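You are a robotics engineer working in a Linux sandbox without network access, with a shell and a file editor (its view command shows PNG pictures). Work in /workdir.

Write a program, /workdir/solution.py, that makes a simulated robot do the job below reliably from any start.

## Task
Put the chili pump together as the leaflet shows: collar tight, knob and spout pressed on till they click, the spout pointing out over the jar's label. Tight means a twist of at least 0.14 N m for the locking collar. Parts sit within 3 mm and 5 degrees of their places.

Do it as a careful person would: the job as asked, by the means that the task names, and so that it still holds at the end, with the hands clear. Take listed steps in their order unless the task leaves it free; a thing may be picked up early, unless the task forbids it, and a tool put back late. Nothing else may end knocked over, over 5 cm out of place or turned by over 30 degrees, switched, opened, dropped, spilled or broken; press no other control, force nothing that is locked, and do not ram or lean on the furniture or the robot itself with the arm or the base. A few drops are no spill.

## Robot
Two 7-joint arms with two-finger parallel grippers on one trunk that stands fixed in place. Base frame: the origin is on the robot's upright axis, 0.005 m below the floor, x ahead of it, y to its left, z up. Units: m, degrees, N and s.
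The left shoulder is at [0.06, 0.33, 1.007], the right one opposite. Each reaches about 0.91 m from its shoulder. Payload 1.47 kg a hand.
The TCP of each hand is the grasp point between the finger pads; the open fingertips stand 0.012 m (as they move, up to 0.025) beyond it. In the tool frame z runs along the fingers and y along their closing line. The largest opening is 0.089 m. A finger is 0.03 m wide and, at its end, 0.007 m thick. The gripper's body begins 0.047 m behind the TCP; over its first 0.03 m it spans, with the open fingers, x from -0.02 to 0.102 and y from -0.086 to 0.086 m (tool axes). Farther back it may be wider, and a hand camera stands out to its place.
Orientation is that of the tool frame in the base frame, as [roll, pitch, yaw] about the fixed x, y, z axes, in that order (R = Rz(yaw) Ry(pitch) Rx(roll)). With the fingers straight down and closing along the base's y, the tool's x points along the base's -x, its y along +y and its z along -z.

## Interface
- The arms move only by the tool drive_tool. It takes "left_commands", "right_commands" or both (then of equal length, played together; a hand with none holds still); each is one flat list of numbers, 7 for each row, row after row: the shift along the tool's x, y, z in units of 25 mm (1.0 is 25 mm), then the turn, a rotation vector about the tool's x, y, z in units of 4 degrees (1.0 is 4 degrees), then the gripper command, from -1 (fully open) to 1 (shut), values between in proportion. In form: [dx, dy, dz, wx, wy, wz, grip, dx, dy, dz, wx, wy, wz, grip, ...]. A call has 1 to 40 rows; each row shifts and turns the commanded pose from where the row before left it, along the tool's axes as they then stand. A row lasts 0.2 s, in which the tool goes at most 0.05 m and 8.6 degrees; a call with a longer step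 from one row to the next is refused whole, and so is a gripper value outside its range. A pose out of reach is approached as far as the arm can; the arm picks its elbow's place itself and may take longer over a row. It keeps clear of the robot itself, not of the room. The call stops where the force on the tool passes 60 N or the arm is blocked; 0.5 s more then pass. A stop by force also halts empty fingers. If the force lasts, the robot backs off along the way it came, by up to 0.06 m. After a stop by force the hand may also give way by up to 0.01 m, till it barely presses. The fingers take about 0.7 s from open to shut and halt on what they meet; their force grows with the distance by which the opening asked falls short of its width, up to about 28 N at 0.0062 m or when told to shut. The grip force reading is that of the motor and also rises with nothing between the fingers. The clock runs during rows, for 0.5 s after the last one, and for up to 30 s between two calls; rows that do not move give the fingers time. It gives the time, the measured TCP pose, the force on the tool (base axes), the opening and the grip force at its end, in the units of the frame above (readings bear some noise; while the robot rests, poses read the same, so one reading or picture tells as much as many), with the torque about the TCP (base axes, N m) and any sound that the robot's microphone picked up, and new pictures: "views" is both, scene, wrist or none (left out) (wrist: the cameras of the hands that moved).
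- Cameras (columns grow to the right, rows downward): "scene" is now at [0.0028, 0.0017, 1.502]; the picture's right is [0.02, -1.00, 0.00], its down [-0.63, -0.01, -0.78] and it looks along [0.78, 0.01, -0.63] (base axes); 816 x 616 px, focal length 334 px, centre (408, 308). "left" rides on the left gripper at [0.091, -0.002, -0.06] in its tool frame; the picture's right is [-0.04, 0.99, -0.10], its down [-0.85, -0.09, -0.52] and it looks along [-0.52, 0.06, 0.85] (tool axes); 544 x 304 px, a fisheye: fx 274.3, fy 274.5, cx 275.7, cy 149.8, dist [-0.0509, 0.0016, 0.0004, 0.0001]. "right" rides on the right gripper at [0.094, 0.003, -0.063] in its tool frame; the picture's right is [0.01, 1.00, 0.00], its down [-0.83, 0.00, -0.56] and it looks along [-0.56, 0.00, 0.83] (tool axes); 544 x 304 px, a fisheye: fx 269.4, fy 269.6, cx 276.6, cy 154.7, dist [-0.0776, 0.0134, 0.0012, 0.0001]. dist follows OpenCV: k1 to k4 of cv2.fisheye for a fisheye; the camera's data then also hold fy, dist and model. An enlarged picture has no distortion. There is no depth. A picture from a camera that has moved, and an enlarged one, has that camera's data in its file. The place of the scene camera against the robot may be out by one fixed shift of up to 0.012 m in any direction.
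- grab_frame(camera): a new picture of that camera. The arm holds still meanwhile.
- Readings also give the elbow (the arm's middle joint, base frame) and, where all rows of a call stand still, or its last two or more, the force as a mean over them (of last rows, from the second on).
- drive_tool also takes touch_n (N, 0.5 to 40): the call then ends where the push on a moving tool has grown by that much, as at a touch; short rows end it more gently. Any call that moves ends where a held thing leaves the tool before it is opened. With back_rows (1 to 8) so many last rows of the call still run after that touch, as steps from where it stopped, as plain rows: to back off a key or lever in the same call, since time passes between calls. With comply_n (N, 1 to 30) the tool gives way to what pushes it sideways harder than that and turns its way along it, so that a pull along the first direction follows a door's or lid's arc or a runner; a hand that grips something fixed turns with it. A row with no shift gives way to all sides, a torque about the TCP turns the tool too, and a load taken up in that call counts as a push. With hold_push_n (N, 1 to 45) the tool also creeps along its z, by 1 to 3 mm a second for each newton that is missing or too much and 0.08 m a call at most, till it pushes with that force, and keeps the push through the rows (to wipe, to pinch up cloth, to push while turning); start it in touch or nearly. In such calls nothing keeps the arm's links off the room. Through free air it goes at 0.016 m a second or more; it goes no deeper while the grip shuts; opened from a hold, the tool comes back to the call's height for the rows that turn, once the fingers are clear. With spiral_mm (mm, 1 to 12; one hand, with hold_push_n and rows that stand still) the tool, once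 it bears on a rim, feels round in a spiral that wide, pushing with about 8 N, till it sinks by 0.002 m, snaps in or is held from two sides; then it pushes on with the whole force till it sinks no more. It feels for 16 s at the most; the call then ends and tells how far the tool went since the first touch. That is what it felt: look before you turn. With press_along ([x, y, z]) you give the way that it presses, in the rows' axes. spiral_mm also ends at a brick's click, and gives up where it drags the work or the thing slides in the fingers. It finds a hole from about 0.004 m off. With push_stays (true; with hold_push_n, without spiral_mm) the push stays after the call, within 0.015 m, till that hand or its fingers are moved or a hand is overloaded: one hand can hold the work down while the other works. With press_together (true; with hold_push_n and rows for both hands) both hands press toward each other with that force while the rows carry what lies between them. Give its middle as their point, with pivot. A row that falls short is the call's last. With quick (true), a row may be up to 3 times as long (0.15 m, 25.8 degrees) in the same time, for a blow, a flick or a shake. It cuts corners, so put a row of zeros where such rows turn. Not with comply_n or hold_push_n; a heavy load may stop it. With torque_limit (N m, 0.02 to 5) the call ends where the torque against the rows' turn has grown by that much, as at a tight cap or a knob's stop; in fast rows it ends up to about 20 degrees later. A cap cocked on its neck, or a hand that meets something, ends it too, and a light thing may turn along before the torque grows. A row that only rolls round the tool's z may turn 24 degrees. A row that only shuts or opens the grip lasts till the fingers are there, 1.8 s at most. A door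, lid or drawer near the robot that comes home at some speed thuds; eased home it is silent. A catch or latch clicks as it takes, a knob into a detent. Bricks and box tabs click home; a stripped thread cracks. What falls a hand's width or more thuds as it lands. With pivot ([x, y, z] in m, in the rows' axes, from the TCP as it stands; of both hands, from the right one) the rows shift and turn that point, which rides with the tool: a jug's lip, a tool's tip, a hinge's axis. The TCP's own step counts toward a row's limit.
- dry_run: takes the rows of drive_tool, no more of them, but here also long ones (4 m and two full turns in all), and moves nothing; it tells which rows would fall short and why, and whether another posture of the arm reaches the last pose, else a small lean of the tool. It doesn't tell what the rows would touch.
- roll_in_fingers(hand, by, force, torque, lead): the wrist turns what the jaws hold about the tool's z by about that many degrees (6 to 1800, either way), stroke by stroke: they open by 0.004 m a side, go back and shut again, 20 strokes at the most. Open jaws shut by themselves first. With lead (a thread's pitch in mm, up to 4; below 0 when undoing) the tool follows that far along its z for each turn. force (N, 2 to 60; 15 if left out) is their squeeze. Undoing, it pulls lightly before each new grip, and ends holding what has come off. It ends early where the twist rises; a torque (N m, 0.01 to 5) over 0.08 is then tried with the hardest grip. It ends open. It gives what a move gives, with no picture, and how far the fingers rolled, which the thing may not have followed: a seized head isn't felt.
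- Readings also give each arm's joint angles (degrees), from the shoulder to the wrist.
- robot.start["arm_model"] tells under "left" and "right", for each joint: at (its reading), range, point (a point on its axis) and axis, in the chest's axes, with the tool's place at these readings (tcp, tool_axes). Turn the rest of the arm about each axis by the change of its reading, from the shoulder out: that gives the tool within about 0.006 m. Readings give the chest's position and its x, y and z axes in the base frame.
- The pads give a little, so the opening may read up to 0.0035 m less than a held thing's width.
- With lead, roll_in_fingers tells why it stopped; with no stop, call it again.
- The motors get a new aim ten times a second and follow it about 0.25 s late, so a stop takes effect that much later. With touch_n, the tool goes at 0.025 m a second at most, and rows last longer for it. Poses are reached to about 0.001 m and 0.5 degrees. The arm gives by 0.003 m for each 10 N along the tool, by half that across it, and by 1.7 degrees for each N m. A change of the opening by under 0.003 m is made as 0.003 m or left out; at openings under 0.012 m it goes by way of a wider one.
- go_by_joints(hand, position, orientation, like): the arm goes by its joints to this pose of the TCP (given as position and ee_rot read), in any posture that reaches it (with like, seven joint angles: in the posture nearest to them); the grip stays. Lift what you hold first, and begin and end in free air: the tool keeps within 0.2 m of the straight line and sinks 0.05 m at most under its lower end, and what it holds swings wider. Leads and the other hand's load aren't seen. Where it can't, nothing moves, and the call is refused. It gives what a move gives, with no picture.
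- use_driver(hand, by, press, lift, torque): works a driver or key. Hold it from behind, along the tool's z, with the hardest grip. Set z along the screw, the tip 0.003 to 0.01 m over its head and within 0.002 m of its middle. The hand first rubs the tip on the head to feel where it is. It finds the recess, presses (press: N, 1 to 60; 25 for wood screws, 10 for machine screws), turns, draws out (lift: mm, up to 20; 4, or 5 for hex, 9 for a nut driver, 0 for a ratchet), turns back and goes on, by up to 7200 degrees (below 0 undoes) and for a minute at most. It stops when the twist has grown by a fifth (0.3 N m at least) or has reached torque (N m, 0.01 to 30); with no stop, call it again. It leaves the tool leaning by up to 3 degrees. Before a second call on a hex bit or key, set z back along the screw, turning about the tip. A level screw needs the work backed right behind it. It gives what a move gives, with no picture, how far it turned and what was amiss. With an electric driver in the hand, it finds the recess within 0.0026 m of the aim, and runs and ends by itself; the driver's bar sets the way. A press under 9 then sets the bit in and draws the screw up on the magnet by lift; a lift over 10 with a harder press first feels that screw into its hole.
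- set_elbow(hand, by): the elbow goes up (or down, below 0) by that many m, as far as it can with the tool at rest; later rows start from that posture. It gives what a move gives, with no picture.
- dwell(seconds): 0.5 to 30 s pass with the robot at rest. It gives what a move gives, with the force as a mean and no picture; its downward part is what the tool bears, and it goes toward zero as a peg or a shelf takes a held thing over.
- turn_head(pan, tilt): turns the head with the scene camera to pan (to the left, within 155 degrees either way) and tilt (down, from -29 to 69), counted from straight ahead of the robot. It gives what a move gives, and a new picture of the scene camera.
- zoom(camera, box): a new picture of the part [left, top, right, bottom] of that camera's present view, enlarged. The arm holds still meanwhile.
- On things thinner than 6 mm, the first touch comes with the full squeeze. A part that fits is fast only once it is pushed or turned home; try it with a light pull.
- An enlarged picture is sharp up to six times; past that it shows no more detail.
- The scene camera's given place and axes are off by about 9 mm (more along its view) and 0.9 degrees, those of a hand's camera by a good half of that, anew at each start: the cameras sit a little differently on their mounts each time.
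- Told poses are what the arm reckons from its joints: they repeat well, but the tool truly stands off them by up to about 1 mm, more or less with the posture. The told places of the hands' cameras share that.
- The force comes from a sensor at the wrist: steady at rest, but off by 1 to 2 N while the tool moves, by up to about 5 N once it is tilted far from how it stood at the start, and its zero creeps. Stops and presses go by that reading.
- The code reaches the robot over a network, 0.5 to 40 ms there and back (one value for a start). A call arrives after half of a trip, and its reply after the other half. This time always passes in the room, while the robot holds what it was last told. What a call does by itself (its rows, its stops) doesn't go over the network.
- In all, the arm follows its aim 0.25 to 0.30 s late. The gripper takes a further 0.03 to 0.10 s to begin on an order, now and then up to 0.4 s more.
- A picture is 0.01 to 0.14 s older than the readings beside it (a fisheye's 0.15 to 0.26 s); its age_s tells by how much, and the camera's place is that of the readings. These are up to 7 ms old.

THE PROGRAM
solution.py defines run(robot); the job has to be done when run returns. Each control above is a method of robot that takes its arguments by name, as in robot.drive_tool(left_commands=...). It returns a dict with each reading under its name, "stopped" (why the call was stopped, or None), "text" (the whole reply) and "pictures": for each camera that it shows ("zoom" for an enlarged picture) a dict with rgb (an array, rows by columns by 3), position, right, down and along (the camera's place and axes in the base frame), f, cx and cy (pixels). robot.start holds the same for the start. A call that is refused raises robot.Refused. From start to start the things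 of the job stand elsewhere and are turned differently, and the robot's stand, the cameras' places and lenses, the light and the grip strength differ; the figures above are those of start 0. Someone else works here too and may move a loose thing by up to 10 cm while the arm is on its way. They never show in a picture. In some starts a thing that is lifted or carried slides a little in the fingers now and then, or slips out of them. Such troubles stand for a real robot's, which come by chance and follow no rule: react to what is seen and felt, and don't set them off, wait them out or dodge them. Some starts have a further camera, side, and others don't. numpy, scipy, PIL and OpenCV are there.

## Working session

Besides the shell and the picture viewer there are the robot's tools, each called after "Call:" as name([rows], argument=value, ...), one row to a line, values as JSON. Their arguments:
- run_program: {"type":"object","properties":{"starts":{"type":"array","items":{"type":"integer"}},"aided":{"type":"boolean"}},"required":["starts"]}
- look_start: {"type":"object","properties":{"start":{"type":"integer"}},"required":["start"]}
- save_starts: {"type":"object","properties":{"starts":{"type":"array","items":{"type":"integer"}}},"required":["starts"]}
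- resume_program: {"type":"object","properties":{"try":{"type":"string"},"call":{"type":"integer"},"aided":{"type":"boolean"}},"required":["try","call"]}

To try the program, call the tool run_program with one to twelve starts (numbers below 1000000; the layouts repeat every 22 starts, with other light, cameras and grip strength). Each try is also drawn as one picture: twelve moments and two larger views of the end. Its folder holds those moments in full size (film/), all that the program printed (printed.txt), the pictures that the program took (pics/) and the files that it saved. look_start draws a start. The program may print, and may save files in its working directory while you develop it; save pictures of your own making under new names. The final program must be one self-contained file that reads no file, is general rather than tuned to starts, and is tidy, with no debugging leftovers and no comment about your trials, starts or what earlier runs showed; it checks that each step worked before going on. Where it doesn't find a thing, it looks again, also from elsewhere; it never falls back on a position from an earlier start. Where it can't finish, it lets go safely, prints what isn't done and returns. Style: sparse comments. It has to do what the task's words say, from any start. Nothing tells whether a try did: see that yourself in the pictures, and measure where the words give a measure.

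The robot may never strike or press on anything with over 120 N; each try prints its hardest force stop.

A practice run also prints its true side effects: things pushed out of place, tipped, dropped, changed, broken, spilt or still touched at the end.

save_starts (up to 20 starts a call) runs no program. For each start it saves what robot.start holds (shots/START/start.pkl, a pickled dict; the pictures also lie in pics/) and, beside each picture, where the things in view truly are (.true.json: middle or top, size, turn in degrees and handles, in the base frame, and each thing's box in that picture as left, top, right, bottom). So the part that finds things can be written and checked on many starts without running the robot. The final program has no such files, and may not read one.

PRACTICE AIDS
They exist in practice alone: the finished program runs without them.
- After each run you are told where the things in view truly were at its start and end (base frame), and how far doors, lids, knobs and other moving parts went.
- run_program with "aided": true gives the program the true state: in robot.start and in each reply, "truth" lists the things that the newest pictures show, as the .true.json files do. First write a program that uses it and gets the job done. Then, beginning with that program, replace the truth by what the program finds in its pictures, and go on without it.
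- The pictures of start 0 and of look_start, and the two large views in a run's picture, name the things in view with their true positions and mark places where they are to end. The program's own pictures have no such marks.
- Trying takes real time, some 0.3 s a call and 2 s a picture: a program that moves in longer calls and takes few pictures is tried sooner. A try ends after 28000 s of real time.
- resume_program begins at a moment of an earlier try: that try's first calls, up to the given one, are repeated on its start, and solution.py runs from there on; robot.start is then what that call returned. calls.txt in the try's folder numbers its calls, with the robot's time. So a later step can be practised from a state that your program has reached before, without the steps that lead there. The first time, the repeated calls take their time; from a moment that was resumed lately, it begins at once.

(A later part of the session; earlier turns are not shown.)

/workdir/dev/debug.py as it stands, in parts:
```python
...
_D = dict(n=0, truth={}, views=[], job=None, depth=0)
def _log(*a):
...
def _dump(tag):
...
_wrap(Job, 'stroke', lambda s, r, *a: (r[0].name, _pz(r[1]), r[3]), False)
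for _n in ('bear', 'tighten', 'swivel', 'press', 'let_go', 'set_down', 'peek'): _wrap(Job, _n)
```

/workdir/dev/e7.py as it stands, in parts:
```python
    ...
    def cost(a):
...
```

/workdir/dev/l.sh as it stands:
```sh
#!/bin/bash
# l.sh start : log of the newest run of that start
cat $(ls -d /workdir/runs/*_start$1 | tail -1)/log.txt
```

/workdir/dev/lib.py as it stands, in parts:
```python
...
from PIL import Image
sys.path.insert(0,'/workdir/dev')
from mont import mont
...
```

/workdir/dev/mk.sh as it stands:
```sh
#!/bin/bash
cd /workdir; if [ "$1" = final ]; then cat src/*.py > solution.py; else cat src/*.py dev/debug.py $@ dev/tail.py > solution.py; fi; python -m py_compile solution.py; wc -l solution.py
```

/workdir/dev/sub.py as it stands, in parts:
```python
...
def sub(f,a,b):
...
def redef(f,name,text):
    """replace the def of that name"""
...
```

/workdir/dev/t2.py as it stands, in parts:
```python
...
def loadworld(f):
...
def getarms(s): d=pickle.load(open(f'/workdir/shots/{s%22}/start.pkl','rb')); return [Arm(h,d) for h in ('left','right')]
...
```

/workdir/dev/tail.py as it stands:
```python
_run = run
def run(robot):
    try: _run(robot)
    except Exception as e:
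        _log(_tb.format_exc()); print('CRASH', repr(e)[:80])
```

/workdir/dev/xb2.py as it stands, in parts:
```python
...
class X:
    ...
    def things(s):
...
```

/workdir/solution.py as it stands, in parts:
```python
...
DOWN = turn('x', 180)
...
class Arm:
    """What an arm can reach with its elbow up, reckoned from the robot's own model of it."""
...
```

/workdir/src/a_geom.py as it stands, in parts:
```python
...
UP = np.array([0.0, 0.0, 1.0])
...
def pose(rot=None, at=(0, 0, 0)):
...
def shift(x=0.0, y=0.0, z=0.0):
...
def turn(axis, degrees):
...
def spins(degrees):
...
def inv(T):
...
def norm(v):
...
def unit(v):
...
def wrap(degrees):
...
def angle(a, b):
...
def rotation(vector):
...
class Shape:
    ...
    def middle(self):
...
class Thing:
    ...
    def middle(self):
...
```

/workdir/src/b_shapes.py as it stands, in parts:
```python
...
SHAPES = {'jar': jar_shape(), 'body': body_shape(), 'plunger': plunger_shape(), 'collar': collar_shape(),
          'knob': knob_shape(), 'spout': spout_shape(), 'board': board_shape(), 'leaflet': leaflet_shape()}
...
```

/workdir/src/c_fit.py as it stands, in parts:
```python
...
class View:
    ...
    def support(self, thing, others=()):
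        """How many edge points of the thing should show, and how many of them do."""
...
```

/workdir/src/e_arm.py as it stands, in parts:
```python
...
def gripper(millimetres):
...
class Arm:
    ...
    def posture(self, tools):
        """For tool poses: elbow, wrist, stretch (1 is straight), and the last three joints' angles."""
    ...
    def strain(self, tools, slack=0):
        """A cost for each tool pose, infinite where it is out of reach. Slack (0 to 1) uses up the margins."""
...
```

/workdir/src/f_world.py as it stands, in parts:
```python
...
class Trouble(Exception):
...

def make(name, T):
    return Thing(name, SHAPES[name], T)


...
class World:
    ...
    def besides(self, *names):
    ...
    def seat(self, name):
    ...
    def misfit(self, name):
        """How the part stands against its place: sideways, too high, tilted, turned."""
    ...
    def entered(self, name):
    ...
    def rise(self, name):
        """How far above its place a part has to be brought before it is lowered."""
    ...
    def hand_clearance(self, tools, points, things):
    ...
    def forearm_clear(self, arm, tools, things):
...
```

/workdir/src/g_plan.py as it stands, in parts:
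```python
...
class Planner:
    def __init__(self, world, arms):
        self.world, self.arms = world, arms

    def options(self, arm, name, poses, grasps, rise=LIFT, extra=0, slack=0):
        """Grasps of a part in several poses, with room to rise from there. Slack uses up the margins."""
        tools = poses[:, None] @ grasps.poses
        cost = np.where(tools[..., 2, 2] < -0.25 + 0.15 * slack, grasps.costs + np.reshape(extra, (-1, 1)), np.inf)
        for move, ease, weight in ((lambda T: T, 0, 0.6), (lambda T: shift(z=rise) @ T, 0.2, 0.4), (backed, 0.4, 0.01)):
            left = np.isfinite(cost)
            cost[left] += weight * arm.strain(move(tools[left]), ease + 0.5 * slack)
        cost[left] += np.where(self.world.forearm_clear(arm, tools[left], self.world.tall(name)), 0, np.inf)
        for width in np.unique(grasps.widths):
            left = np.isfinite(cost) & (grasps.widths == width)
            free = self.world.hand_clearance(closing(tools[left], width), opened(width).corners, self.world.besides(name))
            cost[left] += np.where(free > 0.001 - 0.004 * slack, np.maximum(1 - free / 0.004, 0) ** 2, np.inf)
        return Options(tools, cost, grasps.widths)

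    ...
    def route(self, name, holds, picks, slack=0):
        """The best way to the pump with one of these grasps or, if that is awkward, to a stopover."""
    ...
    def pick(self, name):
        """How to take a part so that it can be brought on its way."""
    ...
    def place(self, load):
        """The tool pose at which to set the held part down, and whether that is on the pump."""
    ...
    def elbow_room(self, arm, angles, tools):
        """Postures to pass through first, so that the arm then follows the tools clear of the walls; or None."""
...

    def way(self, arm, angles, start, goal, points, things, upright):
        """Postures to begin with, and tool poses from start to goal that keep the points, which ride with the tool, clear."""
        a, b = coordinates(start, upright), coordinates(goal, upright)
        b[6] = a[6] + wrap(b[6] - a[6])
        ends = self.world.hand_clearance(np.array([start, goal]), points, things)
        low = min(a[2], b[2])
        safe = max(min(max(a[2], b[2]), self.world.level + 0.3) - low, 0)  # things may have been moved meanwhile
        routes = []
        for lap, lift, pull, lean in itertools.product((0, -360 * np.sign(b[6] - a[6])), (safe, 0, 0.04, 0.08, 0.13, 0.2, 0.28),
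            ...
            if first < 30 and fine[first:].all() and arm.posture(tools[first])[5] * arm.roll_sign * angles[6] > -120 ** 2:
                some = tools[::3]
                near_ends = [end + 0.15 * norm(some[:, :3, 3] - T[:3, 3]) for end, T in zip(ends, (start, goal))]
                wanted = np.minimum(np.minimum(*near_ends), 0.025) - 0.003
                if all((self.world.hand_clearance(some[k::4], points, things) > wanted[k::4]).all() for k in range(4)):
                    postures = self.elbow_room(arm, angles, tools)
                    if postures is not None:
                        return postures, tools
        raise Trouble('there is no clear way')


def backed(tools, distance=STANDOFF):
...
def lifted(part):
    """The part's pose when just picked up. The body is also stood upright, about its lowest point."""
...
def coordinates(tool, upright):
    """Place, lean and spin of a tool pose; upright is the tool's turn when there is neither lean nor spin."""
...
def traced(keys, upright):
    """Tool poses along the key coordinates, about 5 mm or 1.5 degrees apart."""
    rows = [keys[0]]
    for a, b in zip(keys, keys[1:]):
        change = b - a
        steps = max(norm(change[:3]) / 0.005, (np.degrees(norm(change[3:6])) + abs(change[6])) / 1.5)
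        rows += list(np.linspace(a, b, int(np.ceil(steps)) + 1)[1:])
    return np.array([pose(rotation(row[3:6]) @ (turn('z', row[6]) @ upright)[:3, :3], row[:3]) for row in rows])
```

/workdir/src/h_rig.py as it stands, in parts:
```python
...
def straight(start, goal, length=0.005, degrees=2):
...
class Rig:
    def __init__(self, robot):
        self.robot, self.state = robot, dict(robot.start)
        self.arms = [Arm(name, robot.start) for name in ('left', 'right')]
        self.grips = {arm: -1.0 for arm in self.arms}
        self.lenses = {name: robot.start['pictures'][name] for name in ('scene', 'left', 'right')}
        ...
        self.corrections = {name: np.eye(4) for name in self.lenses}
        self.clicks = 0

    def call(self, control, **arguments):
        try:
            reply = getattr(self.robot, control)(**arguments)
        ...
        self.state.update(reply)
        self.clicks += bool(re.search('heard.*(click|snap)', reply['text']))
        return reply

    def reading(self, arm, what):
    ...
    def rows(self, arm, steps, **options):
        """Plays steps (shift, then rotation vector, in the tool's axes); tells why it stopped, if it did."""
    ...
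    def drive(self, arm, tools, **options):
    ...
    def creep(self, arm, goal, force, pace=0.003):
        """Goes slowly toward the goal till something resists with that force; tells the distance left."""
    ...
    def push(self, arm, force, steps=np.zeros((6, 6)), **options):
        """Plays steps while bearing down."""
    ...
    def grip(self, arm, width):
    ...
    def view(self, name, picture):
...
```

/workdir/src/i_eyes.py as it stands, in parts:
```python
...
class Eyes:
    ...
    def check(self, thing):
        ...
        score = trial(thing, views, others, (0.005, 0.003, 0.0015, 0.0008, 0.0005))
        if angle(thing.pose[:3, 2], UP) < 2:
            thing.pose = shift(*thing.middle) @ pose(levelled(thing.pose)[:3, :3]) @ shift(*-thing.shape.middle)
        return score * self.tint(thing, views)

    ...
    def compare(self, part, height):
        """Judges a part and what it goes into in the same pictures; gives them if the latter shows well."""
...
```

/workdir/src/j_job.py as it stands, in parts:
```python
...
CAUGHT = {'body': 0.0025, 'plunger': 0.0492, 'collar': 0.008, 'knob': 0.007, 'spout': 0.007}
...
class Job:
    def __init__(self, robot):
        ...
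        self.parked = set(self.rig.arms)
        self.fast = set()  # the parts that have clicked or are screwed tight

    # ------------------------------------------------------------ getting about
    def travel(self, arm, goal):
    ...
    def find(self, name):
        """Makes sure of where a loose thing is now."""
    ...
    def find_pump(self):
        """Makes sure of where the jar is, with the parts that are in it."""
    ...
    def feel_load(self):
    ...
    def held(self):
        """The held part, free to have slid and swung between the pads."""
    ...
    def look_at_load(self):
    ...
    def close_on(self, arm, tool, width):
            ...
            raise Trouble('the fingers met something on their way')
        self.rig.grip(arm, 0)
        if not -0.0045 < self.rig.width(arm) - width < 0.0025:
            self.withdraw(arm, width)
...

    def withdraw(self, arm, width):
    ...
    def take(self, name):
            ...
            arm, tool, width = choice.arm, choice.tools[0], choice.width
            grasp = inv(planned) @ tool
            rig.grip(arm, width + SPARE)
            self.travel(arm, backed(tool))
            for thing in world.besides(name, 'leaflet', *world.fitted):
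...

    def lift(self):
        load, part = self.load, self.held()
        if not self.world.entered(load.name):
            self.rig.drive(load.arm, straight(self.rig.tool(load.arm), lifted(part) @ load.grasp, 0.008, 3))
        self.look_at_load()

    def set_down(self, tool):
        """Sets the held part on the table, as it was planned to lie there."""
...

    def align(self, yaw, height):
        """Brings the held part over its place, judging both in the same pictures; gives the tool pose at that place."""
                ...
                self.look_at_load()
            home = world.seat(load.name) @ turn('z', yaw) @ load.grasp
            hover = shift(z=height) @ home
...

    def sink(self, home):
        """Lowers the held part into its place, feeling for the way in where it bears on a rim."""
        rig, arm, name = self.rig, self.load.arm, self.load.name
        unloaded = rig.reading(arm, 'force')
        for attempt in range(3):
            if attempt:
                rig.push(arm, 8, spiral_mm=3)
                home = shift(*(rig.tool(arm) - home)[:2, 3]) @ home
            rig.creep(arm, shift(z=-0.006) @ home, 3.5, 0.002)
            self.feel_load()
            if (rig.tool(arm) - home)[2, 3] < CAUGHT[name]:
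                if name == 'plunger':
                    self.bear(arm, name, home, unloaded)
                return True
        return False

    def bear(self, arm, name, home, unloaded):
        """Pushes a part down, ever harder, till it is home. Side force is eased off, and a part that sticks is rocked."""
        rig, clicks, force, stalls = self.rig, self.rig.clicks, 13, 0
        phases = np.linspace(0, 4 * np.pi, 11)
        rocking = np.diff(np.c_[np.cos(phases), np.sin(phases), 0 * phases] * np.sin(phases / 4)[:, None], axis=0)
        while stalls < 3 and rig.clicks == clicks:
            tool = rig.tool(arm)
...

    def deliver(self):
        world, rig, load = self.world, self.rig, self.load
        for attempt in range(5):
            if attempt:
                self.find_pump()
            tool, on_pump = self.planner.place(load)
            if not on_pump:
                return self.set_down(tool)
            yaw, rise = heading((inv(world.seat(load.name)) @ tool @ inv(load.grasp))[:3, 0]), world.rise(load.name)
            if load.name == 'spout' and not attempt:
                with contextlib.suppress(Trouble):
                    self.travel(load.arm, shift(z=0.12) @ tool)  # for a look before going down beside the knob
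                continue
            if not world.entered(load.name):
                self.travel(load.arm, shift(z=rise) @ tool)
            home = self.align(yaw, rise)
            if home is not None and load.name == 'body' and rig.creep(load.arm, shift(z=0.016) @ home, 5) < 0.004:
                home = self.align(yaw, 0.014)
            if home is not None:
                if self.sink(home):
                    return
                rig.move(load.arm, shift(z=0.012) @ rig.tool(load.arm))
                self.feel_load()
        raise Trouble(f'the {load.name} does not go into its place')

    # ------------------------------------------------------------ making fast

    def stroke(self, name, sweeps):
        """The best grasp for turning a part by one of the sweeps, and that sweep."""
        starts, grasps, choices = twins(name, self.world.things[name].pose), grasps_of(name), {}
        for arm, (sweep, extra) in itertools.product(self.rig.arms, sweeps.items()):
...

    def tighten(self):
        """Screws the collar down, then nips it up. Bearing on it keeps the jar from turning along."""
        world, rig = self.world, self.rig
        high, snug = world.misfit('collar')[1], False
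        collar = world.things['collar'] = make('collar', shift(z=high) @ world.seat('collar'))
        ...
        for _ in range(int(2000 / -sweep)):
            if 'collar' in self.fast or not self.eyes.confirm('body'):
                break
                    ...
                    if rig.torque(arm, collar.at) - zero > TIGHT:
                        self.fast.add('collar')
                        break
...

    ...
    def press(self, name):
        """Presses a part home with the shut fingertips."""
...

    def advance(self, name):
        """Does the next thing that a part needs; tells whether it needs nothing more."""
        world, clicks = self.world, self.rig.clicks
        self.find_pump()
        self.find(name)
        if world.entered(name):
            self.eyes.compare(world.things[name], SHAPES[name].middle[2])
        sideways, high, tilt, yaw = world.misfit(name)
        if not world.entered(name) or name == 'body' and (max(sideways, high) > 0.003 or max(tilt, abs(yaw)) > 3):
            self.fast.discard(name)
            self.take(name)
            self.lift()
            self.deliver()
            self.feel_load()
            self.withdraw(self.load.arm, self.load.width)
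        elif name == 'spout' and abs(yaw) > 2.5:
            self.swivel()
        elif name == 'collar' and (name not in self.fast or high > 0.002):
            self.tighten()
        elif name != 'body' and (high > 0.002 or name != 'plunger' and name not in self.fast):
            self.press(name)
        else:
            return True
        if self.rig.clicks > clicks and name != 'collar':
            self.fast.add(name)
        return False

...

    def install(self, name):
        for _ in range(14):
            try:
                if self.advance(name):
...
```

View /workdir/view/a.png

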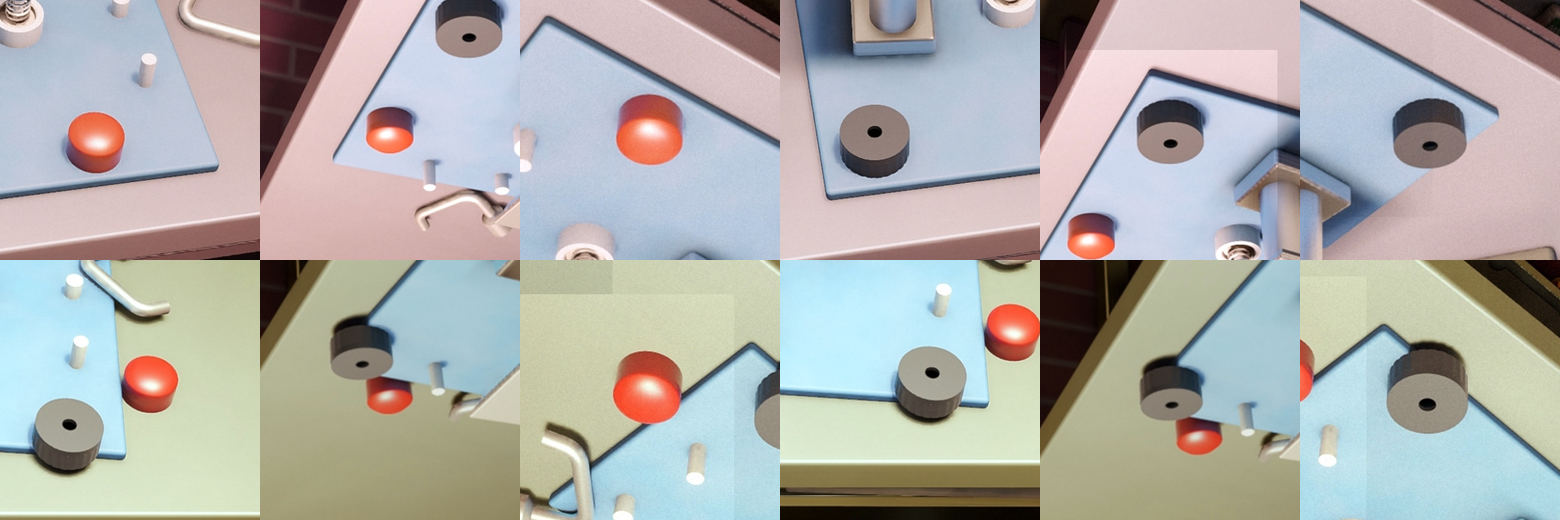

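```bash
cd /workdir && cat > /tmp/e.py <<'E'
import sys; sys.path.insert(0,'/workdir/dev')
from sub import *
redef('j','swivel','')
redef('j','lift','''
    def lift(self):
        load, part = self.load, self.held()
        if load.name != 'body' or not self.world.entered('body'):
            self.rig.drive(load.arm, straight(self.rig.tool(load.arm), lifted(part) @ load.grasp, 0.008, 3))
        self.look_at_load()
''')
sub('j',"def align(self, yaw, height):","def align(self, height):")
sub('j',"home = world.seat(load.name) @ turn('z', yaw) @ load.grasp","home = world.seat(load.name) @ load.grasp")
redef('j','sink','''
    def sink(self, home):
        """Lowers the held part into its place, feeling for the way in where it bears on a rim."""
        rig, arm, name = self.rig, self.load.arm, self.load.name
        unloaded = rig.reading(arm, 'force')
        for attempt in range(3):
            if attempt:
                rig.push(arm, 8, spiral_mm=3)
                home = shift(*(rig.tool(arm) - home)[:2, 3]) @ home
            rig.creep(arm, shift(z=-0.009) @ home, 3.5, 0.002)
            self.feel_load()
            high = (rig.tool(arm) - home)[2, 3]
            if high < -0.006:
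                break
            if high < CAUGHT[name]:
                if name in ('plunger', 'spout'):
                    self.bear(arm, name, home, unloaded)
                return True
        return False
''')
sub('j','''        rig, clicks, force, stalls = self.rig, self.rig.clicks, 13, 0
''','''        rig, force, stalls = self.rig, 13, 0
''')
sub('j',"while stalls < 3 and rig.clicks == clicks:","while stalls < 3 and (name == 'plunger' or not rig.clicked):")
sub('h',"self.clicks = 0","self.clicked = False")
sub('h',"self.clicks += bool(","self.clicked |= bool(")
redef('j','deliver','''
    def deliver(self):
        world, rig, load = self.world, self.rig, self.load
        for attempt in range(5):
            if attempt:
                self.find_pump()
            tool, on_pump = self.planner.place(load)
            if not on_pump:
                return self.set_down(tool)
            load.grasp, rise = inv(world.seat(load.name)) @ tool, world.rise(load.name)
            if load.name == 'spout' and not attempt:
                with contextlib.suppress(NoWay):
                    self.travel(load.arm, shift(z=0.12) @ tool)  # for a look before going down beside the knob
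                continue
            if not world.entered(load.name):
                self.travel(load.arm, shift(z=rise) @ tool)
            home = self.align(rise)
            if home is not None and load.name == 'body' and rig.creep(load.arm, shift(z=0.016) @ home, 5) < 0.004:
                home = self.align(0.014)
            if home is not None:
                if self.sink(home):
                    return
                rig.creep(load.arm, shift(z=0.012) @ rig.tool(load.arm), 5)
                self.feel_load()
        raise Trouble(f'the {load.name} does not go into its place')
''')
sub('f','''def make(name, T):''','''class NoWay(Trouble):
    pass


def make(name, T):''')
sub('g',"raise Trouble('there is no clear way')","raise NoWay('there is no clear way')")
redef('j','advance','''
    def advance(self, name):
        """Does the next thing that a part needs; tells whether it needs nothing more."""
        world = self.world
        self.find_pump()
        self.find(name)
        if world.entered(name):
            self.eyes.compare(world.things[name], SHAPES[name].middle[2])
        sideways, high, tilt, yaw = world.misfit(name)
        fast = {'collar': self.tight, 'knob': self.rig.clicked, 'spout': self.rig.clicked}.get(name, True)
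        askew = {'body': max(sideways, high) > 0.003 or max(tilt, abs(yaw)) > 3, 'spout': not fast and abs(yaw) > 2.5}
        if not world.entered(name) or askew.get(name):
            self.rig.clicked = False
            self.take(name)
            self.lift()
            self.deliver()
            self.feel_load()
            self.withdraw(self.load.arm, self.load.width)
        elif name == 'body' or fast and high < 0.002:
            return True
        elif name == 'collar':
            self.tighten()
        else:
            self.press(name)
        return False
''')
sub('j',"        self.fast = set()  # the parts that have clicked or are screwed tight\n","        self.tight = False\n")
sub('j',"high, snug = world.misfit('collar')[1], False","high, snug, self.tight = world.misfit('collar')[1], False, False")
sub('j',"if 'collar' in self.fast or not","if self.tight or not")
sub('j',"self.fast.add('collar')","self.tight = True")
sub('j','''        rig.grip(arm, 0)
        self.travel(arm, shift(z=0.025)''','''        rig.clicked = False
        rig.grip(arm, 0)
        self.travel(arm, shift(z=0.025)''')
sub('j',"    def stroke(self, name, sweeps):\n        \"\"\"The best grasp for turning a part by one of the sweeps, and that sweep.\"\"\"\n","    def stroke(self, name, sweeps):\n        \"\"\"The best grasp for turning a part by one of the sweeps, and that sweep.\"\"\"\n")
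sub('i','''        if angle(thing.pose[:3, 2], UP) < 2:
''','''        if thing.name in ('collar', 'knob') and thing.middle[2] < self.world.level + 0.15:
            over = make(thing.name, thing.pose @ shift(z=2 * thing.shape.halves[0, 2]) @ DOWN)
            if sum(view.support(over, others) - view.support(thing, others) for view in views) @ (-0.5, 1) > 0:
                thing.pose = over.pose  # only the holes tell which way up it lies
        if angle(thing.pose[:3, 2], UP) < 2:
''')
sub('/workdir/dev/debug.py',"'swivel', ","")
E
python /tmp/e.py; dev/mk.sh
```

```text
2054 solution.py
```

Call:
run_program(starts=[5], aided=true)

```text
start 5: the program ran to its end; ended at 439 s after 419 calls; force stops 0; side effects: none; picture: runs/032_start5/film.png
truly, at the start (base frame, m): pump jar middle [0.644, 0.246, 0.806], turned -9.0 degrees; pump body middle [0.689, 0.036, 0.835], turned -127.0 degrees; pump plunger middle [0.694, -0.081, 0.804], turned -55.0 degrees; locking collar middle [0.551, -0.019, 0.753], turned -111.0 degrees; plunger knob middle [0.595, -0.177, 0.765], turned -73.0 degrees; pump spout middle [0.721, -0.18, 0.759], turned 31.0 degrees; pump parts board middle [0.656, -0.069, 0.761], turned -120.0 degrees
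truly, at the end (base frame, m): pump jar middle [0.647, 0.246, 0.806], turned -10.0 degrees; pump body middle [0.648, 0.246, 0.842], turned -11.0 degrees; pump plunger middle [0.652, 0.271, 0.923], turned -36.0 degrees; locking collar middle [0.652, 0.271, 0.919], turned -86.0 degrees; plunger knob middle [0.595, -0.177, 0.765], turned -73.0 degrees; pump spout middle [0.721, -0.18, 0.759], turned 31.0 degrees
knob: there is no clear way
knob: there is no clear way
knob: there is no clear way
knob: there is no clear way
knob: there is no clear way
knob: there is no clear way
knob: there is no clear way
knob: there is no clear way
knob: there is no clear way
knob: there is no clear way
knob: there is no clear way
knob: there is no clear way
knob: there is no clear way
knob: there is no clear way
Stopped: the knob could not be fitted.
Not done: knob, spout.
```

```bash
cd /workdir && dev/l.sh 5 | grep -E "LIKE|WALL" | cut -c1-200 | head -20;  dev/l.sh 5 | awk '/advance knob/{f=1} f' | cut -c1-230 | head -14
```

```text
   1.2    . l 0 ('LIKE', array([  55.,  -32.,  -31.,  127.,  -16.,   82., -150.]), [54.3, -31.8, -30.4, 126.7, -15.6, 81.8, -149.9]) [0.3926, 0.2438, 1.0579] [-180.0, 0.0, -179.9] F [0.2, -0.1, 0.0] M
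   2.2    . l 0 ('LIKE', array([  41.,  -29.,  -21.,  127.,  -10.,   80., -156.]), [41.5, -28.8, -21.1, 127.1, -10.1, 80.2, -155.4]) [0.3925, 0.2441, 1.0571] [-180.0, -0.1, -179.9] F [0.1, -0.2, -0.1]
  25.3    . r 0 ('LIKE', array([  51.,  -17.,  -24.,  116.,   -7.,   80., -151.]), [49.7, -17.2, -23.0, 115.6, -6.7, 80.4, -151.3]) [0.4276, -0.1769, 1.0736] [179.9, 0.0, -180.0] F [-0.2, -0.4, -0.1] 
 395.0  advance knob
 395.0   check -> body 0.82 [0.6474 0.2458 0.7589] lean 0.0@-110 x@-10.6 err [-0.6 -0.2 -2.1] true yaw -11.0 tilt 0 d044 0.2s
 395.0   check -> knob 0.85 [ 0.5959 -0.1777  0.7528] lean 0.0@-158 x@-0.0 err [ 0.9 -0.7 -1.2] true yaw -73.0 tilt 0 d045 0.1s
 395.0   pick w045
 395.0   pick -> ('left', np.float64(0.56), '[ 0.5943 -0.1749  0.7823] lean 170.0@-60 x@-60.0', '[0.6488 0.271  0.9884] lean 170.0@-11 x@-10.6') 0.6s
 397.9   . l 2  [0.6519, 0.2696, 0.9957] [-179.9, -0.1, 81.4] F [0.2, -0.1, -0.4] Mz -0.01 w 0.0481
 397.9   travel left [ 0.5891 -0.1658  0.8414] lean 170.0@-60 x@-60.0
 397.9    TROUBLE in travel there is no clear way
 397.9  let_go 
 397.9  advance knob
 397.9   check -> body 0.82 [0.6473 0.2457 0.759 ] lean 0.0@-110 x@-10.6 err [-0.7 -0.3 -2. ] true yaw -11.0 tilt 0 d046 0.2s
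 397.9   check -> knob 0.84 [ 0.5958 -0.1777  0.7529] lean 0.0@-112 x@-0.0 err [ 0.8 -0.7 -1.1] true yaw -73.0 tilt 0 d047 0.1s
 397.9   pick w047
 397.9   pick -> ('left', np.float64(0.56), '[ 0.5942 -0.1749  0.7823] lean 170.0@-60 x@-60.0', '[0.6487 0.2709 0.9885] lean 170.0@-11 x@-10.6') 0.5s
```

```bash
cd /workdir/dev && cat >> debug.py <<'E'
_way = Planner.way
def way(self, arm, angles, start, goal, points, things, *a):
    try: return _way(self, arm, angles, start, goal, points, things, *a)
    except Trouble:
        _log('NOWAY', _dump('way')); _p.dump((arm.name, angles, start, goal, points, [t.name for t in things], a), open(f"y{_D['n']:03d}.pkl", 'wb')); raise
Planner.way = way
E
cat > why.py <<'E'
from t2 import *
import collections
def why(W,arm,angles,start,goal,points,things,upright,*a):
    P=Planner(W,[arm]); tr=globals()['traced']; seen=[]
    def traced(k,u):
        t=tr(k,u); seen.append((k,t)); return t
    Planner.way.__globals__['traced']=traced
    try: r=P.way(arm,angles,start,goal,points,things,upright,*a); print('OK',len(seen),len(r[0]))
    except Trouble: print('none')
    print('angles',angles,'start',np.round(arm.posture(start)[2:],3),'goal',np.round(arm.posture(goal)[2:],3),'ends',W.hand_clearance(np.array([start,goal]),points,things))
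    rng=lambda m:''.join('x' if b.any() else '.' for b in np.array_split(m,24))
    for k,t in seen[:3]+seen[3::max(1,len(seen)//12)]:
        _,_,st,tw,be,ro=arm.posture(t); c=W.hand_clearance(t,points,things)
        print(f"up{k[1,2]-k[0,2]:.2f} pull{norm(k[1,:2]-k[0,:2]):.2f} spin{k[-1,6]-k[0,6]:4.0f} n{len(t)}",rng(np.isinf(arm.strain(t,1))),rng(~W.forearm_clear(arm,t,things)),rng(c<.022),f"st {st.min():.2f}-{st.max():.3f} tw {tw.max():.0f} be {be.min():.0f}-{be.max():.0f} ro {abs(ro).max():.0f} c {c.min():.3f}")
if __name__=='__main__':
    d=glob.glob(f'/workdir/runs/{sys.argv[1]}')[0]; s=int(d.split('start')[-1]); W=loadworld(f'{d}/w{sys.argv[2]}_way.pkl'); n,angles,start,goal,points,names,a=pickle.load(open(f'{d}/y{sys.argv[2]}.pkl','rb'))
    why(W,getarms(s)[n=='right'],angles,start,goal,points,[W.things[k] for k in names if k in W.things],*a)
E
cat > /tmp/a.py <<'E'
import sys; sys.path.insert(0,'/workdir/dev')
from why import *
W=loadworld('../runs/032_start5/w045_pick.pkl'); arms=getarms(5); c=Planner(W,arms).pick('knob')
why(W,arms[0],W.w['angles'][0],W.w['tools'][0],backed(c.tools[0]),gripper(48).points,W.besides(),DOWN)
E
python /tmp/a.py
```

```text
none
angles [10.4 24.4 -5.9 80.   2.4 75.8 85.8] start [  0.879   0.108  75.759 -87.268] goal [ 0.944  3.637 56.175 19.442] ends [0.0201 0.035 ]
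up0.00 pull0.00 spin-141 n134 .................x...... ........................ xx...................... st 0.87-0.998 tw 4 be 56-84 ro 87 c 0.018
up0.00 pull0.00 spin-141 n129 ........................ ........................ xx...................... st 0.87-0.985 tw 4 be 56-76 ro 87 c 0.018
up0.00 pull0.00 spin-141 n119 ........................ ........................ xx...................... st 0.86-0.965 tw 4 be 56-76 ro 87 c 0.018
up0.00 pull0.00 spin-141 n112 ........................ ........................ xx...................... st 0.86-0.952 tw 4 be 56-76 ro 87 c 0.018
up0.00 pull0.06 spin-141 n130 ........................ ........................ xxx..................... st 0.77-0.944 tw 4 be 51-76 ro 87 c 0.002
up0.00 pull0.13 spin-141 n170 ........................ ........................ xx...................... st 0.70-0.944 tw 4 be 55-76 ro 87 c 0.002
up0.00 pull0.13 spin-141 n160 ........................ ........................ xx...................... st 0.69-0.944 tw 4 be 49-76 ro 87 c 0.002
up0.00 pull0.06 spin 219 n200 ......xxx............... ........................ xx...................... st 0.79-0.944 tw 4 be 56-76 ro 179 c 0.002
up0.05 pull0.06 spin 219 n212 .......xx............... ........................ x....................... st 0.83-0.944 tw 4 be 56-78 ro 180 c 0.014
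up0.00 pull0.22 spin-141 n201 ........................ ........................ xx...................... st 0.59-0.944 tw 4 be 50-76 ro 87 c 0.002
up0.13 pull0.13 spin-141 n195 ........................ ........................ x....................... st 0.82-0.974 tw 4 be 56-100 ro 87 c 0.016
up0.05 pull0.06 spin 219 n205 ......xxx.........xx.... ........................ x....................... st 0.83-1.006 tw 4 be 56-103 ro 180 c 0.014
up0.05 pull0.22 spin-141 n201 ........................ ........................ xx...................... st 0.63-0.944 tw 4 be 56-76 ro 87 c 0.006
up0.00 pull0.13 spin 219 n204 ........xx.............. ........................ xx...................... st 0.70-0.944 tw 4 be 56-76 ro 180 c 0.002
up0.00 pull0.22 spin 219 n243 .........xx............. ........................ xx...................... st 0.56-0.944 tw 5 be 37-76 ro 179 c 0.002
up0.00 pull0.22 spin 219 n235 ........xxx............. ........................ xx...................... st 0.57-0.944 tw 4 be 45-76 ro 179 c 0.002
```

```bash
cd /workdir && cat > /tmp/e.py <<'E'
import sys; sys.path.insert(0,'/workdir/dev')
from sub import *
redef('g','way','''
    def routes(self, arm, a, b, laden):
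        """Key coordinates from a to b, the best first. A load is carried low; an empty hand keeps well over things."""
        low, span = min(a[2], b[2]), norm((b - a)[:2])
        wanted = 0.04 if laden else max(min(max(a[2], b[2]), self.world.level + 0.3) - low, 0)
        share, spin, found = abs((b[2] > a[2]) - min(0.15 / (span + 1e-6), 0.5)), wrap(b[6] - a[6]), []
        for lap, lift, hop, pull, lean, sag in itertools.product((0, 1), (wanted, 0, 0.08, 0.13, 0.2, 0.28), (0, 0.035, 0.09),
                                                                 (0, 0.06, 0.13, 0.22), (1, 0), {False, laden}):
            keys = np.array([a, a, b, b])
            keys[2:, 6] = a[6] + spin - 360 * lap * np.sign(spin)
            outward = keys[1:3, :2] - arm.shoulder[:2]
            keys[1:3, :2] -= pull * unit(outward) * (norm(outward)[:, None] > 0.4)
            keys[1:3, 2] = np.maximum(keys[1:3, 2] + hop, low + lift)
            keys[1:3, 3:6] *= lean
            keys = np.insert(keys, 2, keys[1] + share * (keys[2] - keys[1]), 0)
            keys[2, 2] = keys[1:4, 2].min() if sag else keys[2, 2]
            detour = (2 + 4 * laden) * pull + 0.36 * lap + 0.2 * (1 - lean) + 1.2 * abs(keys[2 if laden else 1:4, 2].min() - low - wanted)
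            found.append((norm(np.diff(keys[:, :3], axis=0)).sum() + detour, keys))
        return [keys for _, keys in sorted(found, key=lambda route: route[0])]

    def way(self, arm, angles, start, goal, points, things, upright, laden):
        """Postures to begin with, and tool poses from start to goal that keep the points, which ride with the tool, clear."""
        world = self.world
        ends = world.hand_clearance(np.array([start, goal]), points, things) - 0.003
        routes = self.routes(arm, coordinates(start, upright), coordinates(goal, upright), laden)
        for care, keys in itertools.product((1, 0.4), routes):
            tools = traced(keys, upright)
            fine = np.isfinite(arm.strain(tools, 1)) & world.forearm_clear(arm, tools, things)
            first = fine.argmax()
            if first < 30 / care and fine[first:].all() and arm.posture(tools[first])[5] * arm.roll_sign * angles[6] > -120 ** 2:
                some = tools[::3]
                wanted = np.min([end + 0.15 * care * norm(some[:, :3, 3] - T[:3, 3]) for end, T in zip(ends, (start, goal))], 0)
                if all((world.hand_clearance(some[k::4], points, things) > np.minimum(wanted[k::4], 0.022 * care)).all() for k in range(4)):
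                    postures = self.elbow_room(arm, angles, tools)
                    if postures is not None:
                        return postures, tools
        raise NoWay('there is no clear way')
''')
sub('g',"keys[2 if laden else 1:4, 2].min()","(keys[2, 2] if laden else keys[1:4, 2].min())")
sub('g',"            detour = (2 + 4 * laden) * pull + 0.36 * lap + 0.2 * (1 - lean) + 1.2 * abs((keys[2, 2] if laden else keys[1:4, 2].min()) - low - wanted)\n",
"            height = (keys[2, 2] if laden else keys[1:4, 2].min()) - low\n            detour = (2 + 4 * laden) * pull + 0.36 * lap + 0.2 * (1 - lean) + 1.2 * abs(height - wanted)\n")
sub('g','''    return np.array([pose(rotation(row[3:6]) @ (turn('z', row[6]) @ upright)[:3, :3], row[:3]) for row in rows])''',
'''    rows = np.array(rows)
    tools = spins(rows[:, 6]) @ upright
    tools[:, :3, :3], tools[:, :3, 3] = rotation(rows[:, 3:6]) @ tools[:, :3, :3], rows[:, :3]
    return tools''')
sub('j',"goal, points, things, upright)","goal, points, things, upright, bool(load))")
sub('g','''        self.world, self.arms = world, arms
''','''        self.world, self.arms = world, arms
        self.tried = []  # tool poses already used on this part: a second try is better made another way
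''')
sub('g','''        for width in np.unique(grasps.widths):
            left = np.isfinite(cost) & (grasps.widths == width)
''','''        for tool in self.tried:
            cost[left] += (norm(tools[left][:, :3] - tool[:3]).max(1) < 0.35) * (norm(tools[left][:, :3, 3] - tool[:3, 3]) < 0.015)
        for width in np.unique(grasps.widths):
            left = np.isfinite(cost) & (grasps.widths == width)
''')
sub('j','''            grasp = inv(planned) @ tool
''','''            grasp = inv(planned) @ tool
            self.planner.tried.append(tool)
''')
sub('j','''    def install(self, name):
''','''    def install(self, name):
        self.planner.tried.clear()
''')
E
python /tmp/e.py; cd dev; sed -i 's/,DOWN)$/,DOWN,False)/' /tmp/a.py; python /tmp/a.py | head -2; cd ..; dev/mk.sh
```

```text
OK 5 0
angles [10.4 24.4 -5.9 80.   2.4 75.8 85.8] start [  0.879   0.108  75.759 -87.268] goal [ 0.944  3.637 56.175 19.442] ends [0.0201 0.035 ]
2075 solution.py
```

Call:
run_program(starts=[5], aided=true)

```text
start 5: the program ran to its end; ended at 674 s after 537 calls; force stops 0; side effects: none; picture: runs/033_start5/film.png
truly, at the start (base frame, m): pump jar middle [0.644, 0.246, 0.806], turned -9.0 degrees; pump body middle [0.689, 0.036, 0.835], turned -127.0 degrees; pump plunger middle [0.694, -0.081, 0.804], turned -55.0 degrees; locking collar middle [0.551, -0.019, 0.753], turned -111.0 degrees; plunger knob middle [0.595, -0.177, 0.765], turned -73.0 degrees; pump spout middle [0.721, -0.18, 0.759], turned 31.0 degrees; pump parts board middle [0.656, -0.069, 0.761], turned -120.0 degrees
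truly, at the end (base frame, m): pump jar middle [0.65, 0.247, 0.806], turned -11.0 degrees; pump body middle [0.65, 0.247, 0.842], turned -11.0 degrees; pump plunger middle [0.655, 0.272, 0.923], turned -37.0 degrees; locking collar middle [0.655, 0.272, 0.919], turned -89.0 degrees; plunger knob middle [0.655, 0.272, 0.973], turned -24.0 degrees; pump spout middle [0.637, 0.184, 0.91], turned -12.0 degrees
The pump is put together.
```

```bash
cd /workdir && dev/l.sh 5 | awk '/advance spout/{f=1} f' | grep -v "travel\|^ *[0-9.]* *\. [lr] \(2\|40\) " | sed 's/np.float64//; s/Mz.* w / w /' | cut -c1-190 | head -90
```

```text
 471.6  advance spout
 471.6   check -> body 0.82 [0.6482 0.2464 0.7574] lean 0.0@175 x@-11.5 err [-1.8  0.4 -3.6] true yaw -12.0 tilt 0 d059 0.2s
 471.6   check -> spout 0.73 [ 0.7459 -0.2149  0.7584] lean 101.1@83 x@71.1 err [-0.9 -1.2 -5.3] true yaw 31.0 tilt 101 d060 0.1s
 471.6   pick w060
 471.6   pick -> ('right', (10.17), '[ 0.7479 -0.2057  0.777 ] lean 151.1@86 x@-98.9', '[ 0.643  -0.399   0.7919] lean 110.0@-75 x@-75.0') 11.5s
 506.2    . r 1  [0.7462, -0.2343, 0.8301] [177.6, 28.9, -99.0] F [0.1, -1.0, 0.4]  w 0.0339
 506.2   check -> spout 0.68 [ 0.7463 -0.2154  0.7585] lean 101.8@82 x@71.4 err [-0.4 -1.5 -5.6] true yaw 31.0 tilt 101 d061 0.1s
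 507.8   . r 4  [0.7473, -0.223, 0.8074] [177.3, 28.2, -99.2] F [0.2, -0.9, 0.2]  w 0.0339
 511.0   . r 13 {'touch_n': 5} [0.7487, -0.2059, 0.7766] [177.3, 28.2, -99.2] F [0.4, -1.1, 0.6]  w 0.0339
 513.9   . r 6  [0.7485, -0.2061, 0.8124] [177.3, 28.2, -99.7] F [0.3, -0.9, -0.3]  w 0.0215
 513.9   look_at_load -> 0.42 [ 0.7463 -0.2154  0.794 ] lean 101.6@82 x@70.7 err [-1.2 -1.5 -6. ] true yaw 32.0 tilt 101 d062 1.0s
 513.9   place w062
 513.9   place -> ('[ 0.643  -0.399   0.7919] lean 109.9@-75 x@-75.7', np.False_) 6.0s
 513.9   set_down 
 522.1     . r 0 ('LIKE', array([-7., 56., 16., 65., 18., 59., 92.]), [-6.3, 55.4, 14.6, 65.0, 19.0, 58.9, 91.1]) [0.7488, -0.2059, 0.8128] [177.4, 28.2, -99.6] F [0.5, -1.2, -0.3]  w 0.0215
 529.5     . r 34  [0.6435, -0.399, 0.8265] [-179.4, -70.2, -75.5] F [0.3, -1.0, -0.7]  w 0.0215
 529.5    look_at_load -> 0.57 [ 0.6476 -0.4146  0.8401] lean 166.5@-75 x@104.5 err [-0.5 -2.   3.3] true yaw 93.0 tilt 160 d063 0.1s
 531.5    . r 6  [0.6432, -0.4011, 0.8043] [-178.9, -76.7, -75.7] F [0.6, -1.0, -0.8]  w 0.0215
 533.7    . r 9 {'touch_n': 4} [0.6442, -0.4016, 0.7864] [178.9, -76.5, -73.6] F [0.4, -1.1, 0.2]  w 0.0215 stopped in row 8 (right hand): TOUCH
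 534.8    . r 3 {'touch_n': 4} [0.6437, -0.4017, 0.7864] [-179.9, -76.6, -74.5] F [0.9, -1.5, 1.1]  w 0.0215 stopped in row 3 (right hand): TOUCH
 537.9   . r 7  [0.6282, -0.345, 0.8] [179.9, -76.6, -74.3] F [0.6, -1.1, -0.3]  w 0.0339
 537.9  advance -> ('spout', False, array([  0.6295,  -0.0824, 160.1358, 116.6217])) 19.4s
 537.9  advance spout
 537.9   check -> body 0.82 [0.6525 0.2463 0.7583] lean 0.0@164 x@-11.7 err [ 2.5  0.3 -2.7] true yaw -12.0 tilt 0 d064 0.2s
 537.9   check -> spout 0.33 [ 0.6434 -0.4188  0.7955] lean 151.2@-54 x@93.2 err [  4.3 -18.6   9.7] true yaw 90.0 tilt 99 d065 0.1s
 539.4    . r 0 ('LIKE', array([ 34.,  49., -14.,  99., -69.,  75., 145.]), [33.3, 49.0, -13.9, 99.2, -69.4, 74.9, 144.9]) [0.6284, -0.3453, 0.8005] [-179.9, -76.6, -74.6] F [0.4, -1.0, -0.2
 540.4    . r 0 ('LIKE', array([ 23.,  48.,  -1.,  99., -77.,  82., 147.]), [23.9, 48.2, -2.1, 98.7, -75.9, 81.3, 146.5]) [0.6285, -0.3442, 0.8001] [-179.9, -76.6, -74.6] F [0.5, -1.0, -0.3]
 541.5    . r 0 ('LIKE', array([ 12.,  49.,  12.,  99., -84.,  89., 148.]), [13.8, 48.8, 10.5, 98.5, -82.7, 88.1, 147.7]) [0.6283, -0.3452, 0.7996] [180.0, -76.6, -74.4] F [0.6, -1.1, -0.2] 
 552.6    . r 10  [0.3404, -0.3295, 1.1474] [-174.0, 29.4, -114.7] F [0.3, -1.0, 0.2]  w 0.0339
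 554.0   check -> spout 0.23 [ 0.6431 -0.4165  0.8009] lean 156.6@-67 x@92.4 err [ -0.8 -13.5  17. ] true yaw 90.0 tilt 99 d066 0.1s
 554.0   best_guess -> spout 2 0.75 2.5s
 554.0   check -> spout 0.86 [ 0.6446 -0.3817  0.7586] lean 99.4@-82 x@85.8 err [0.2 1.4 0.5] true yaw 90.0 tilt 99 d067 0.1s
 554.0   pick w067
 554.0   pick -> ('right', (4.77), '[ 0.6456 -0.3933  0.7736] lean 177.9@-8 x@-82.2', '[ 0.59   -0.4166  0.7756] lean 179.0@30 x@30.0') 9.0s
 568.5    . r 0 ('LIKE', array([ -4., -49., -11., 133.,  19.,  83., 104.]), [-5.3, -49.2, -10.5, 133.3, 19.4, 83.1, 103.0]) [0.3404, -0.3298, 1.1475] [-174.0, 29.4, -114.7] F [0.2, -1.1, 0.1
 576.7    . r 38  [0.6433, -0.393, 0.8329] [-177.9, -0.6, -82.0] F [0.2, -0.7, 0.1]  w 0.0336
 576.7   check -> spout 0.86 [ 0.6447 -0.3823  0.7575] lean 98.9@-82 x@89.1 err [0.1 0.9 0.1] true yaw 90.0 tilt 99 d068 0.1s
 578.2   . r 4  [0.6445, -0.3929, 0.8072] [-178.5, -1.0, -82.5] F [0.2, -0.7, 0.0]  w 0.0336
 581.4   . r 13 {'touch_n': 5} [0.6451, -0.3943, 0.7726] [-179.0, -1.0, -83.0] F [0.0, -0.7, 0.1]  w 0.0336
 584.4   . r 6  [0.6455, -0.3937, 0.8081] [-179.0, -1.4, -83.0] F [0.0, -0.7, -0.5]  w 0.022
 584.4   look_at_load -> 0.55 [ 0.6441 -0.3824  0.7923] lean 99.0@-82 x@92.2 err [-0.3  1.7 -1. ] true yaw 91.0 tilt 99 d069 0.1s
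 584.4   place w069
 584.4   place -> ('[ 0.5899 -0.4166  0.7763] lean 178.6@34 x@29.2', np.False_) 5.7s
 584.4   set_down 
 596.5     . r 28  [0.5901, -0.4168, 0.8105] [-179.7, -1.2, 29.1] F [0.2, -0.6, -0.6]  w 0.022
 596.5    look_at_load -> 0.70 [ 0.5801 -0.4225  0.7949] lean 99.0@30 x@-151.8 err [-0.8 -0.4  0. ] true yaw -153.0 tilt 99 d070 0.1s
 598.3    . r 5  [0.59, -0.4162, 0.7911] [180.0, -1.6, 29.5] F [0.0, -0.6, -0.6]  w 0.022
 600.6    . r 9 {'touch_n': 4} [0.5906, -0.4166, 0.773] [-179.8, -1.3, 29.0] F [0.3, -0.7, -0.1]  w 0.022 stopped in row 9 (right hand): TOUCH
 601.6    . r 3 {'touch_n': 4} [0.5906, -0.4166, 0.773] [-179.8, -1.2, 29.0] F [0.1, -0.7, 0.1]  w 0.022 stopped in row 3 (right hand): TOUCH
 604.6   . r 6  [0.5898, -0.4175, 0.8334] [-179.8, -1.2, 29.0] F [0.3, -0.6, -0.2]  w 0.0339
 604.6  advance -> ('spout', False, array([   0.6348,   -0.1237,   98.9961, -139.5941])) 18.5s
 604.6  advance spout
 604.6   check -> body 0.84 [0.6524 0.2464 0.7585] lean 0.0@168 x@-11.6 err [ 2.4  0.4 -2.5] true yaw -12.0 tilt 0 d071 0.1s
 604.6   check -> spout 0.78 [ 0.5808 -0.4224  0.7578] lean 99.3@30 x@-161.1 err [-0.2 -0.3 -0.1] true yaw -159.0 tilt 99 d072 0.1s
 604.6   pick w072
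 604.6   pick -> ('right', (3.55), '[ 0.6007 -0.4116  0.775 ] lean 150.7@-153 x@30.7', '[0.6251 0.2163 0.8951] lean 110.0@-12 x@-11.6') 0.1s
 608.6    . r 10  [0.6267, -0.3983, 0.827] [-177.9, 29.0, 30.7] F [0.5, -0.7, 0.1]  w 0.0339
 608.6   check -> spout 0.80 [ 0.5801 -0.422   0.7575] lean 99.2@30 x@-158.0 err [-0.9 -0.2  0. ] true yaw -159.0 tilt 99 d073 0.1s
 610.1   . r 4  [0.6154, -0.4036, 0.8058] [-178.4, 29.3, 30.4] F [0.3, -0.7, 0.0]  w 0.0339
 613.3   . r 13 {'touch_n': 5} [0.6, -0.4121, 0.7744] [-178.6, 29.4, 30.0] F [0.3, -0.6, -0.2]  w 0.0339
 616.6   . r 6  [0.5994, -0.4124, 0.8091] [-178.6, 29.5, 30.0] F [0.3, -0.7, -0.6]  w 0.022
 616.6   look_at_load -> 0.55 [ 0.5799 -0.423   0.7918] lean 99.1@30 x@-157.7 err [-1.1  0.  -0.6] true yaw -159.0 tilt 99 d074 0.1s
 616.6   place w074
 616.6   place -> ('[0.6252 0.2162 0.8948] lean 110.4@-11 x@-12.5', np.True_) 0.0s
 628.5    . r 12  [0.6256, 0.2165, 1.0138] [-179.2, -69.9, -12.2] F [0.5, -1.0, -0.7]  w 0.022
 628.5   check -> body 0.83 [0.6516 0.2457 0.7576] lean 0.0@-35 x@-12.0 err [ 1.6 -0.3 -3.4] true yaw -12.0 tilt 0 d075 0.2s
 628.5   place w075
 628.5   place -> ('[0.6242 0.2157 0.8938] lean 110.4@-12 x@-12.9', np.True_) 0.0s
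 633.4    . r 9  [0.6247, 0.2157, 0.9227] [-179.1, -69.8, -12.8] F [0.5, -1.0, -0.6]  w 0.022
 633.4   align 
 635.8   align -> [0.623  0.2164 0.8966] lean 109.8@-12 x@-12.8 d076 0.4s
 635.8   sink 
 639.8    . r 20 {'touch_n': 3.5} [0.6224, 0.2166, 0.898] [-178.8, -70.3, -13.1] F [0.6, -1.0, 0.6]  w 0.022 stopped in row 17 (right hand): TOUCH
 641.0    . r 7 {'touch_n': 3.5} [0.6224, 0.2166, 0.898] [-178.8, -70.3, -13.1] F [0.8, -1.1, 0.9]  w 0.022 stopped in row 3 (right hand): TOUCH
 641.0    bear 
 643.6     . r 10 {'hold_push_n': 13} [0.6227, 0.2167, 0.8976] [-178.4, -70.9, -13.6] F [-0.9, -2.6, 12.3]  w 0.022
 646.2     . r 10 {'hold_push_n': np.int64(21)} [0.6236, 0.2169, 0.8974] [-176.9, -71.0, -14.9] F [-1.6, -2.9, 20.3]  w 0.022
 648.7     . r 10 {'hold_push_n': np.int64(29)} [0.6237, 0.2169, 0.897] [-177.4, -71.4, -14.5] F [-4.9, -4.7, 28.9]  w 0.022
 651.8     . r 10 {'hold_push_n': np.int64(37)} [0.6236, 0.2171, 0.895] [-179.2, -71.3, -12.5] F [-2.5, -1.9, 2.5]  w 0.022 heard: snap stopped in row 10 (right hand): the arm was blocked (h
 653.6     . r 6 {'hold_push_n': 1} [0.6236, 0.2171, 0.895] [-179.4, -71.2, -12.4] F [-3.3, -2.4, 0.4]  w 0.022
 653.6   sink -> (True, (-0.0016)) 0.0s
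 656.5   . r 6  [0.5686, 0.229, 0.9143] [-179.4, -71.2, -12.4] F [0.6, -1.0, -0.1]  w 0.0336
 656.5  advance -> ('spout', False, array([ 0.0011, -0.0013,  1.0038,  0.0858])) 3.7s
 656.5  advance spout
 656.5   check -> body 0.82 [0.6523 0.247  0.7589] lean 0.0@-178 x@-11.3 err [ 2.3 -0.  -2.1] true yaw -11.0 tilt 0 d077 0.2s
 656.5   check -> spout 0.84 [0.6438 0.2128 0.8777] lean 0.0@170 x@-11.9 err [ 0.6 -0.4 -1.7] true yaw -12.0 tilt 0 d078 0.1s
 656.5  advance -> ('spout', True, array([ 0.0001,  0.0001,  0.4405, -0.5756])) 0.5s
 658.4   . r 0 ('LIKE', array([ 61.,  55.,   3.,  66., -83.,  69., 116.]), [62.0, 54.9, 1.3, 65.7, -81.7, 68.1, 116.4]) [0.5682, 0.2288, 0.9141] [-179.3, -71.2, -12.4] F [0.5, -1.1, -0.3]  w
 659.5   . r 0 ('LIKE', array([ 54.,  56.,  17.,  65., -92.,  75., 117.]), [54.7, 55.9, 14.7, 65.4, -91.1, 74.0, 116.6]) [0.5693, 0.2283, 0.9137] [-179.5, -71.2, -12.3] F [0.6, -1.2, -0.1]  
 660.5   . r 0 ('LIKE', array([  46.,   59.,   31.,   66., -103.,   81.,  116.]), [47.9, 58.0, 27.9, 65.6, -100.5, 80.0, 116.2]) [0.5686, 0.2288, 0.9141] [-179.4, -71.2, -12.4] F [0.6, -1.0,
```

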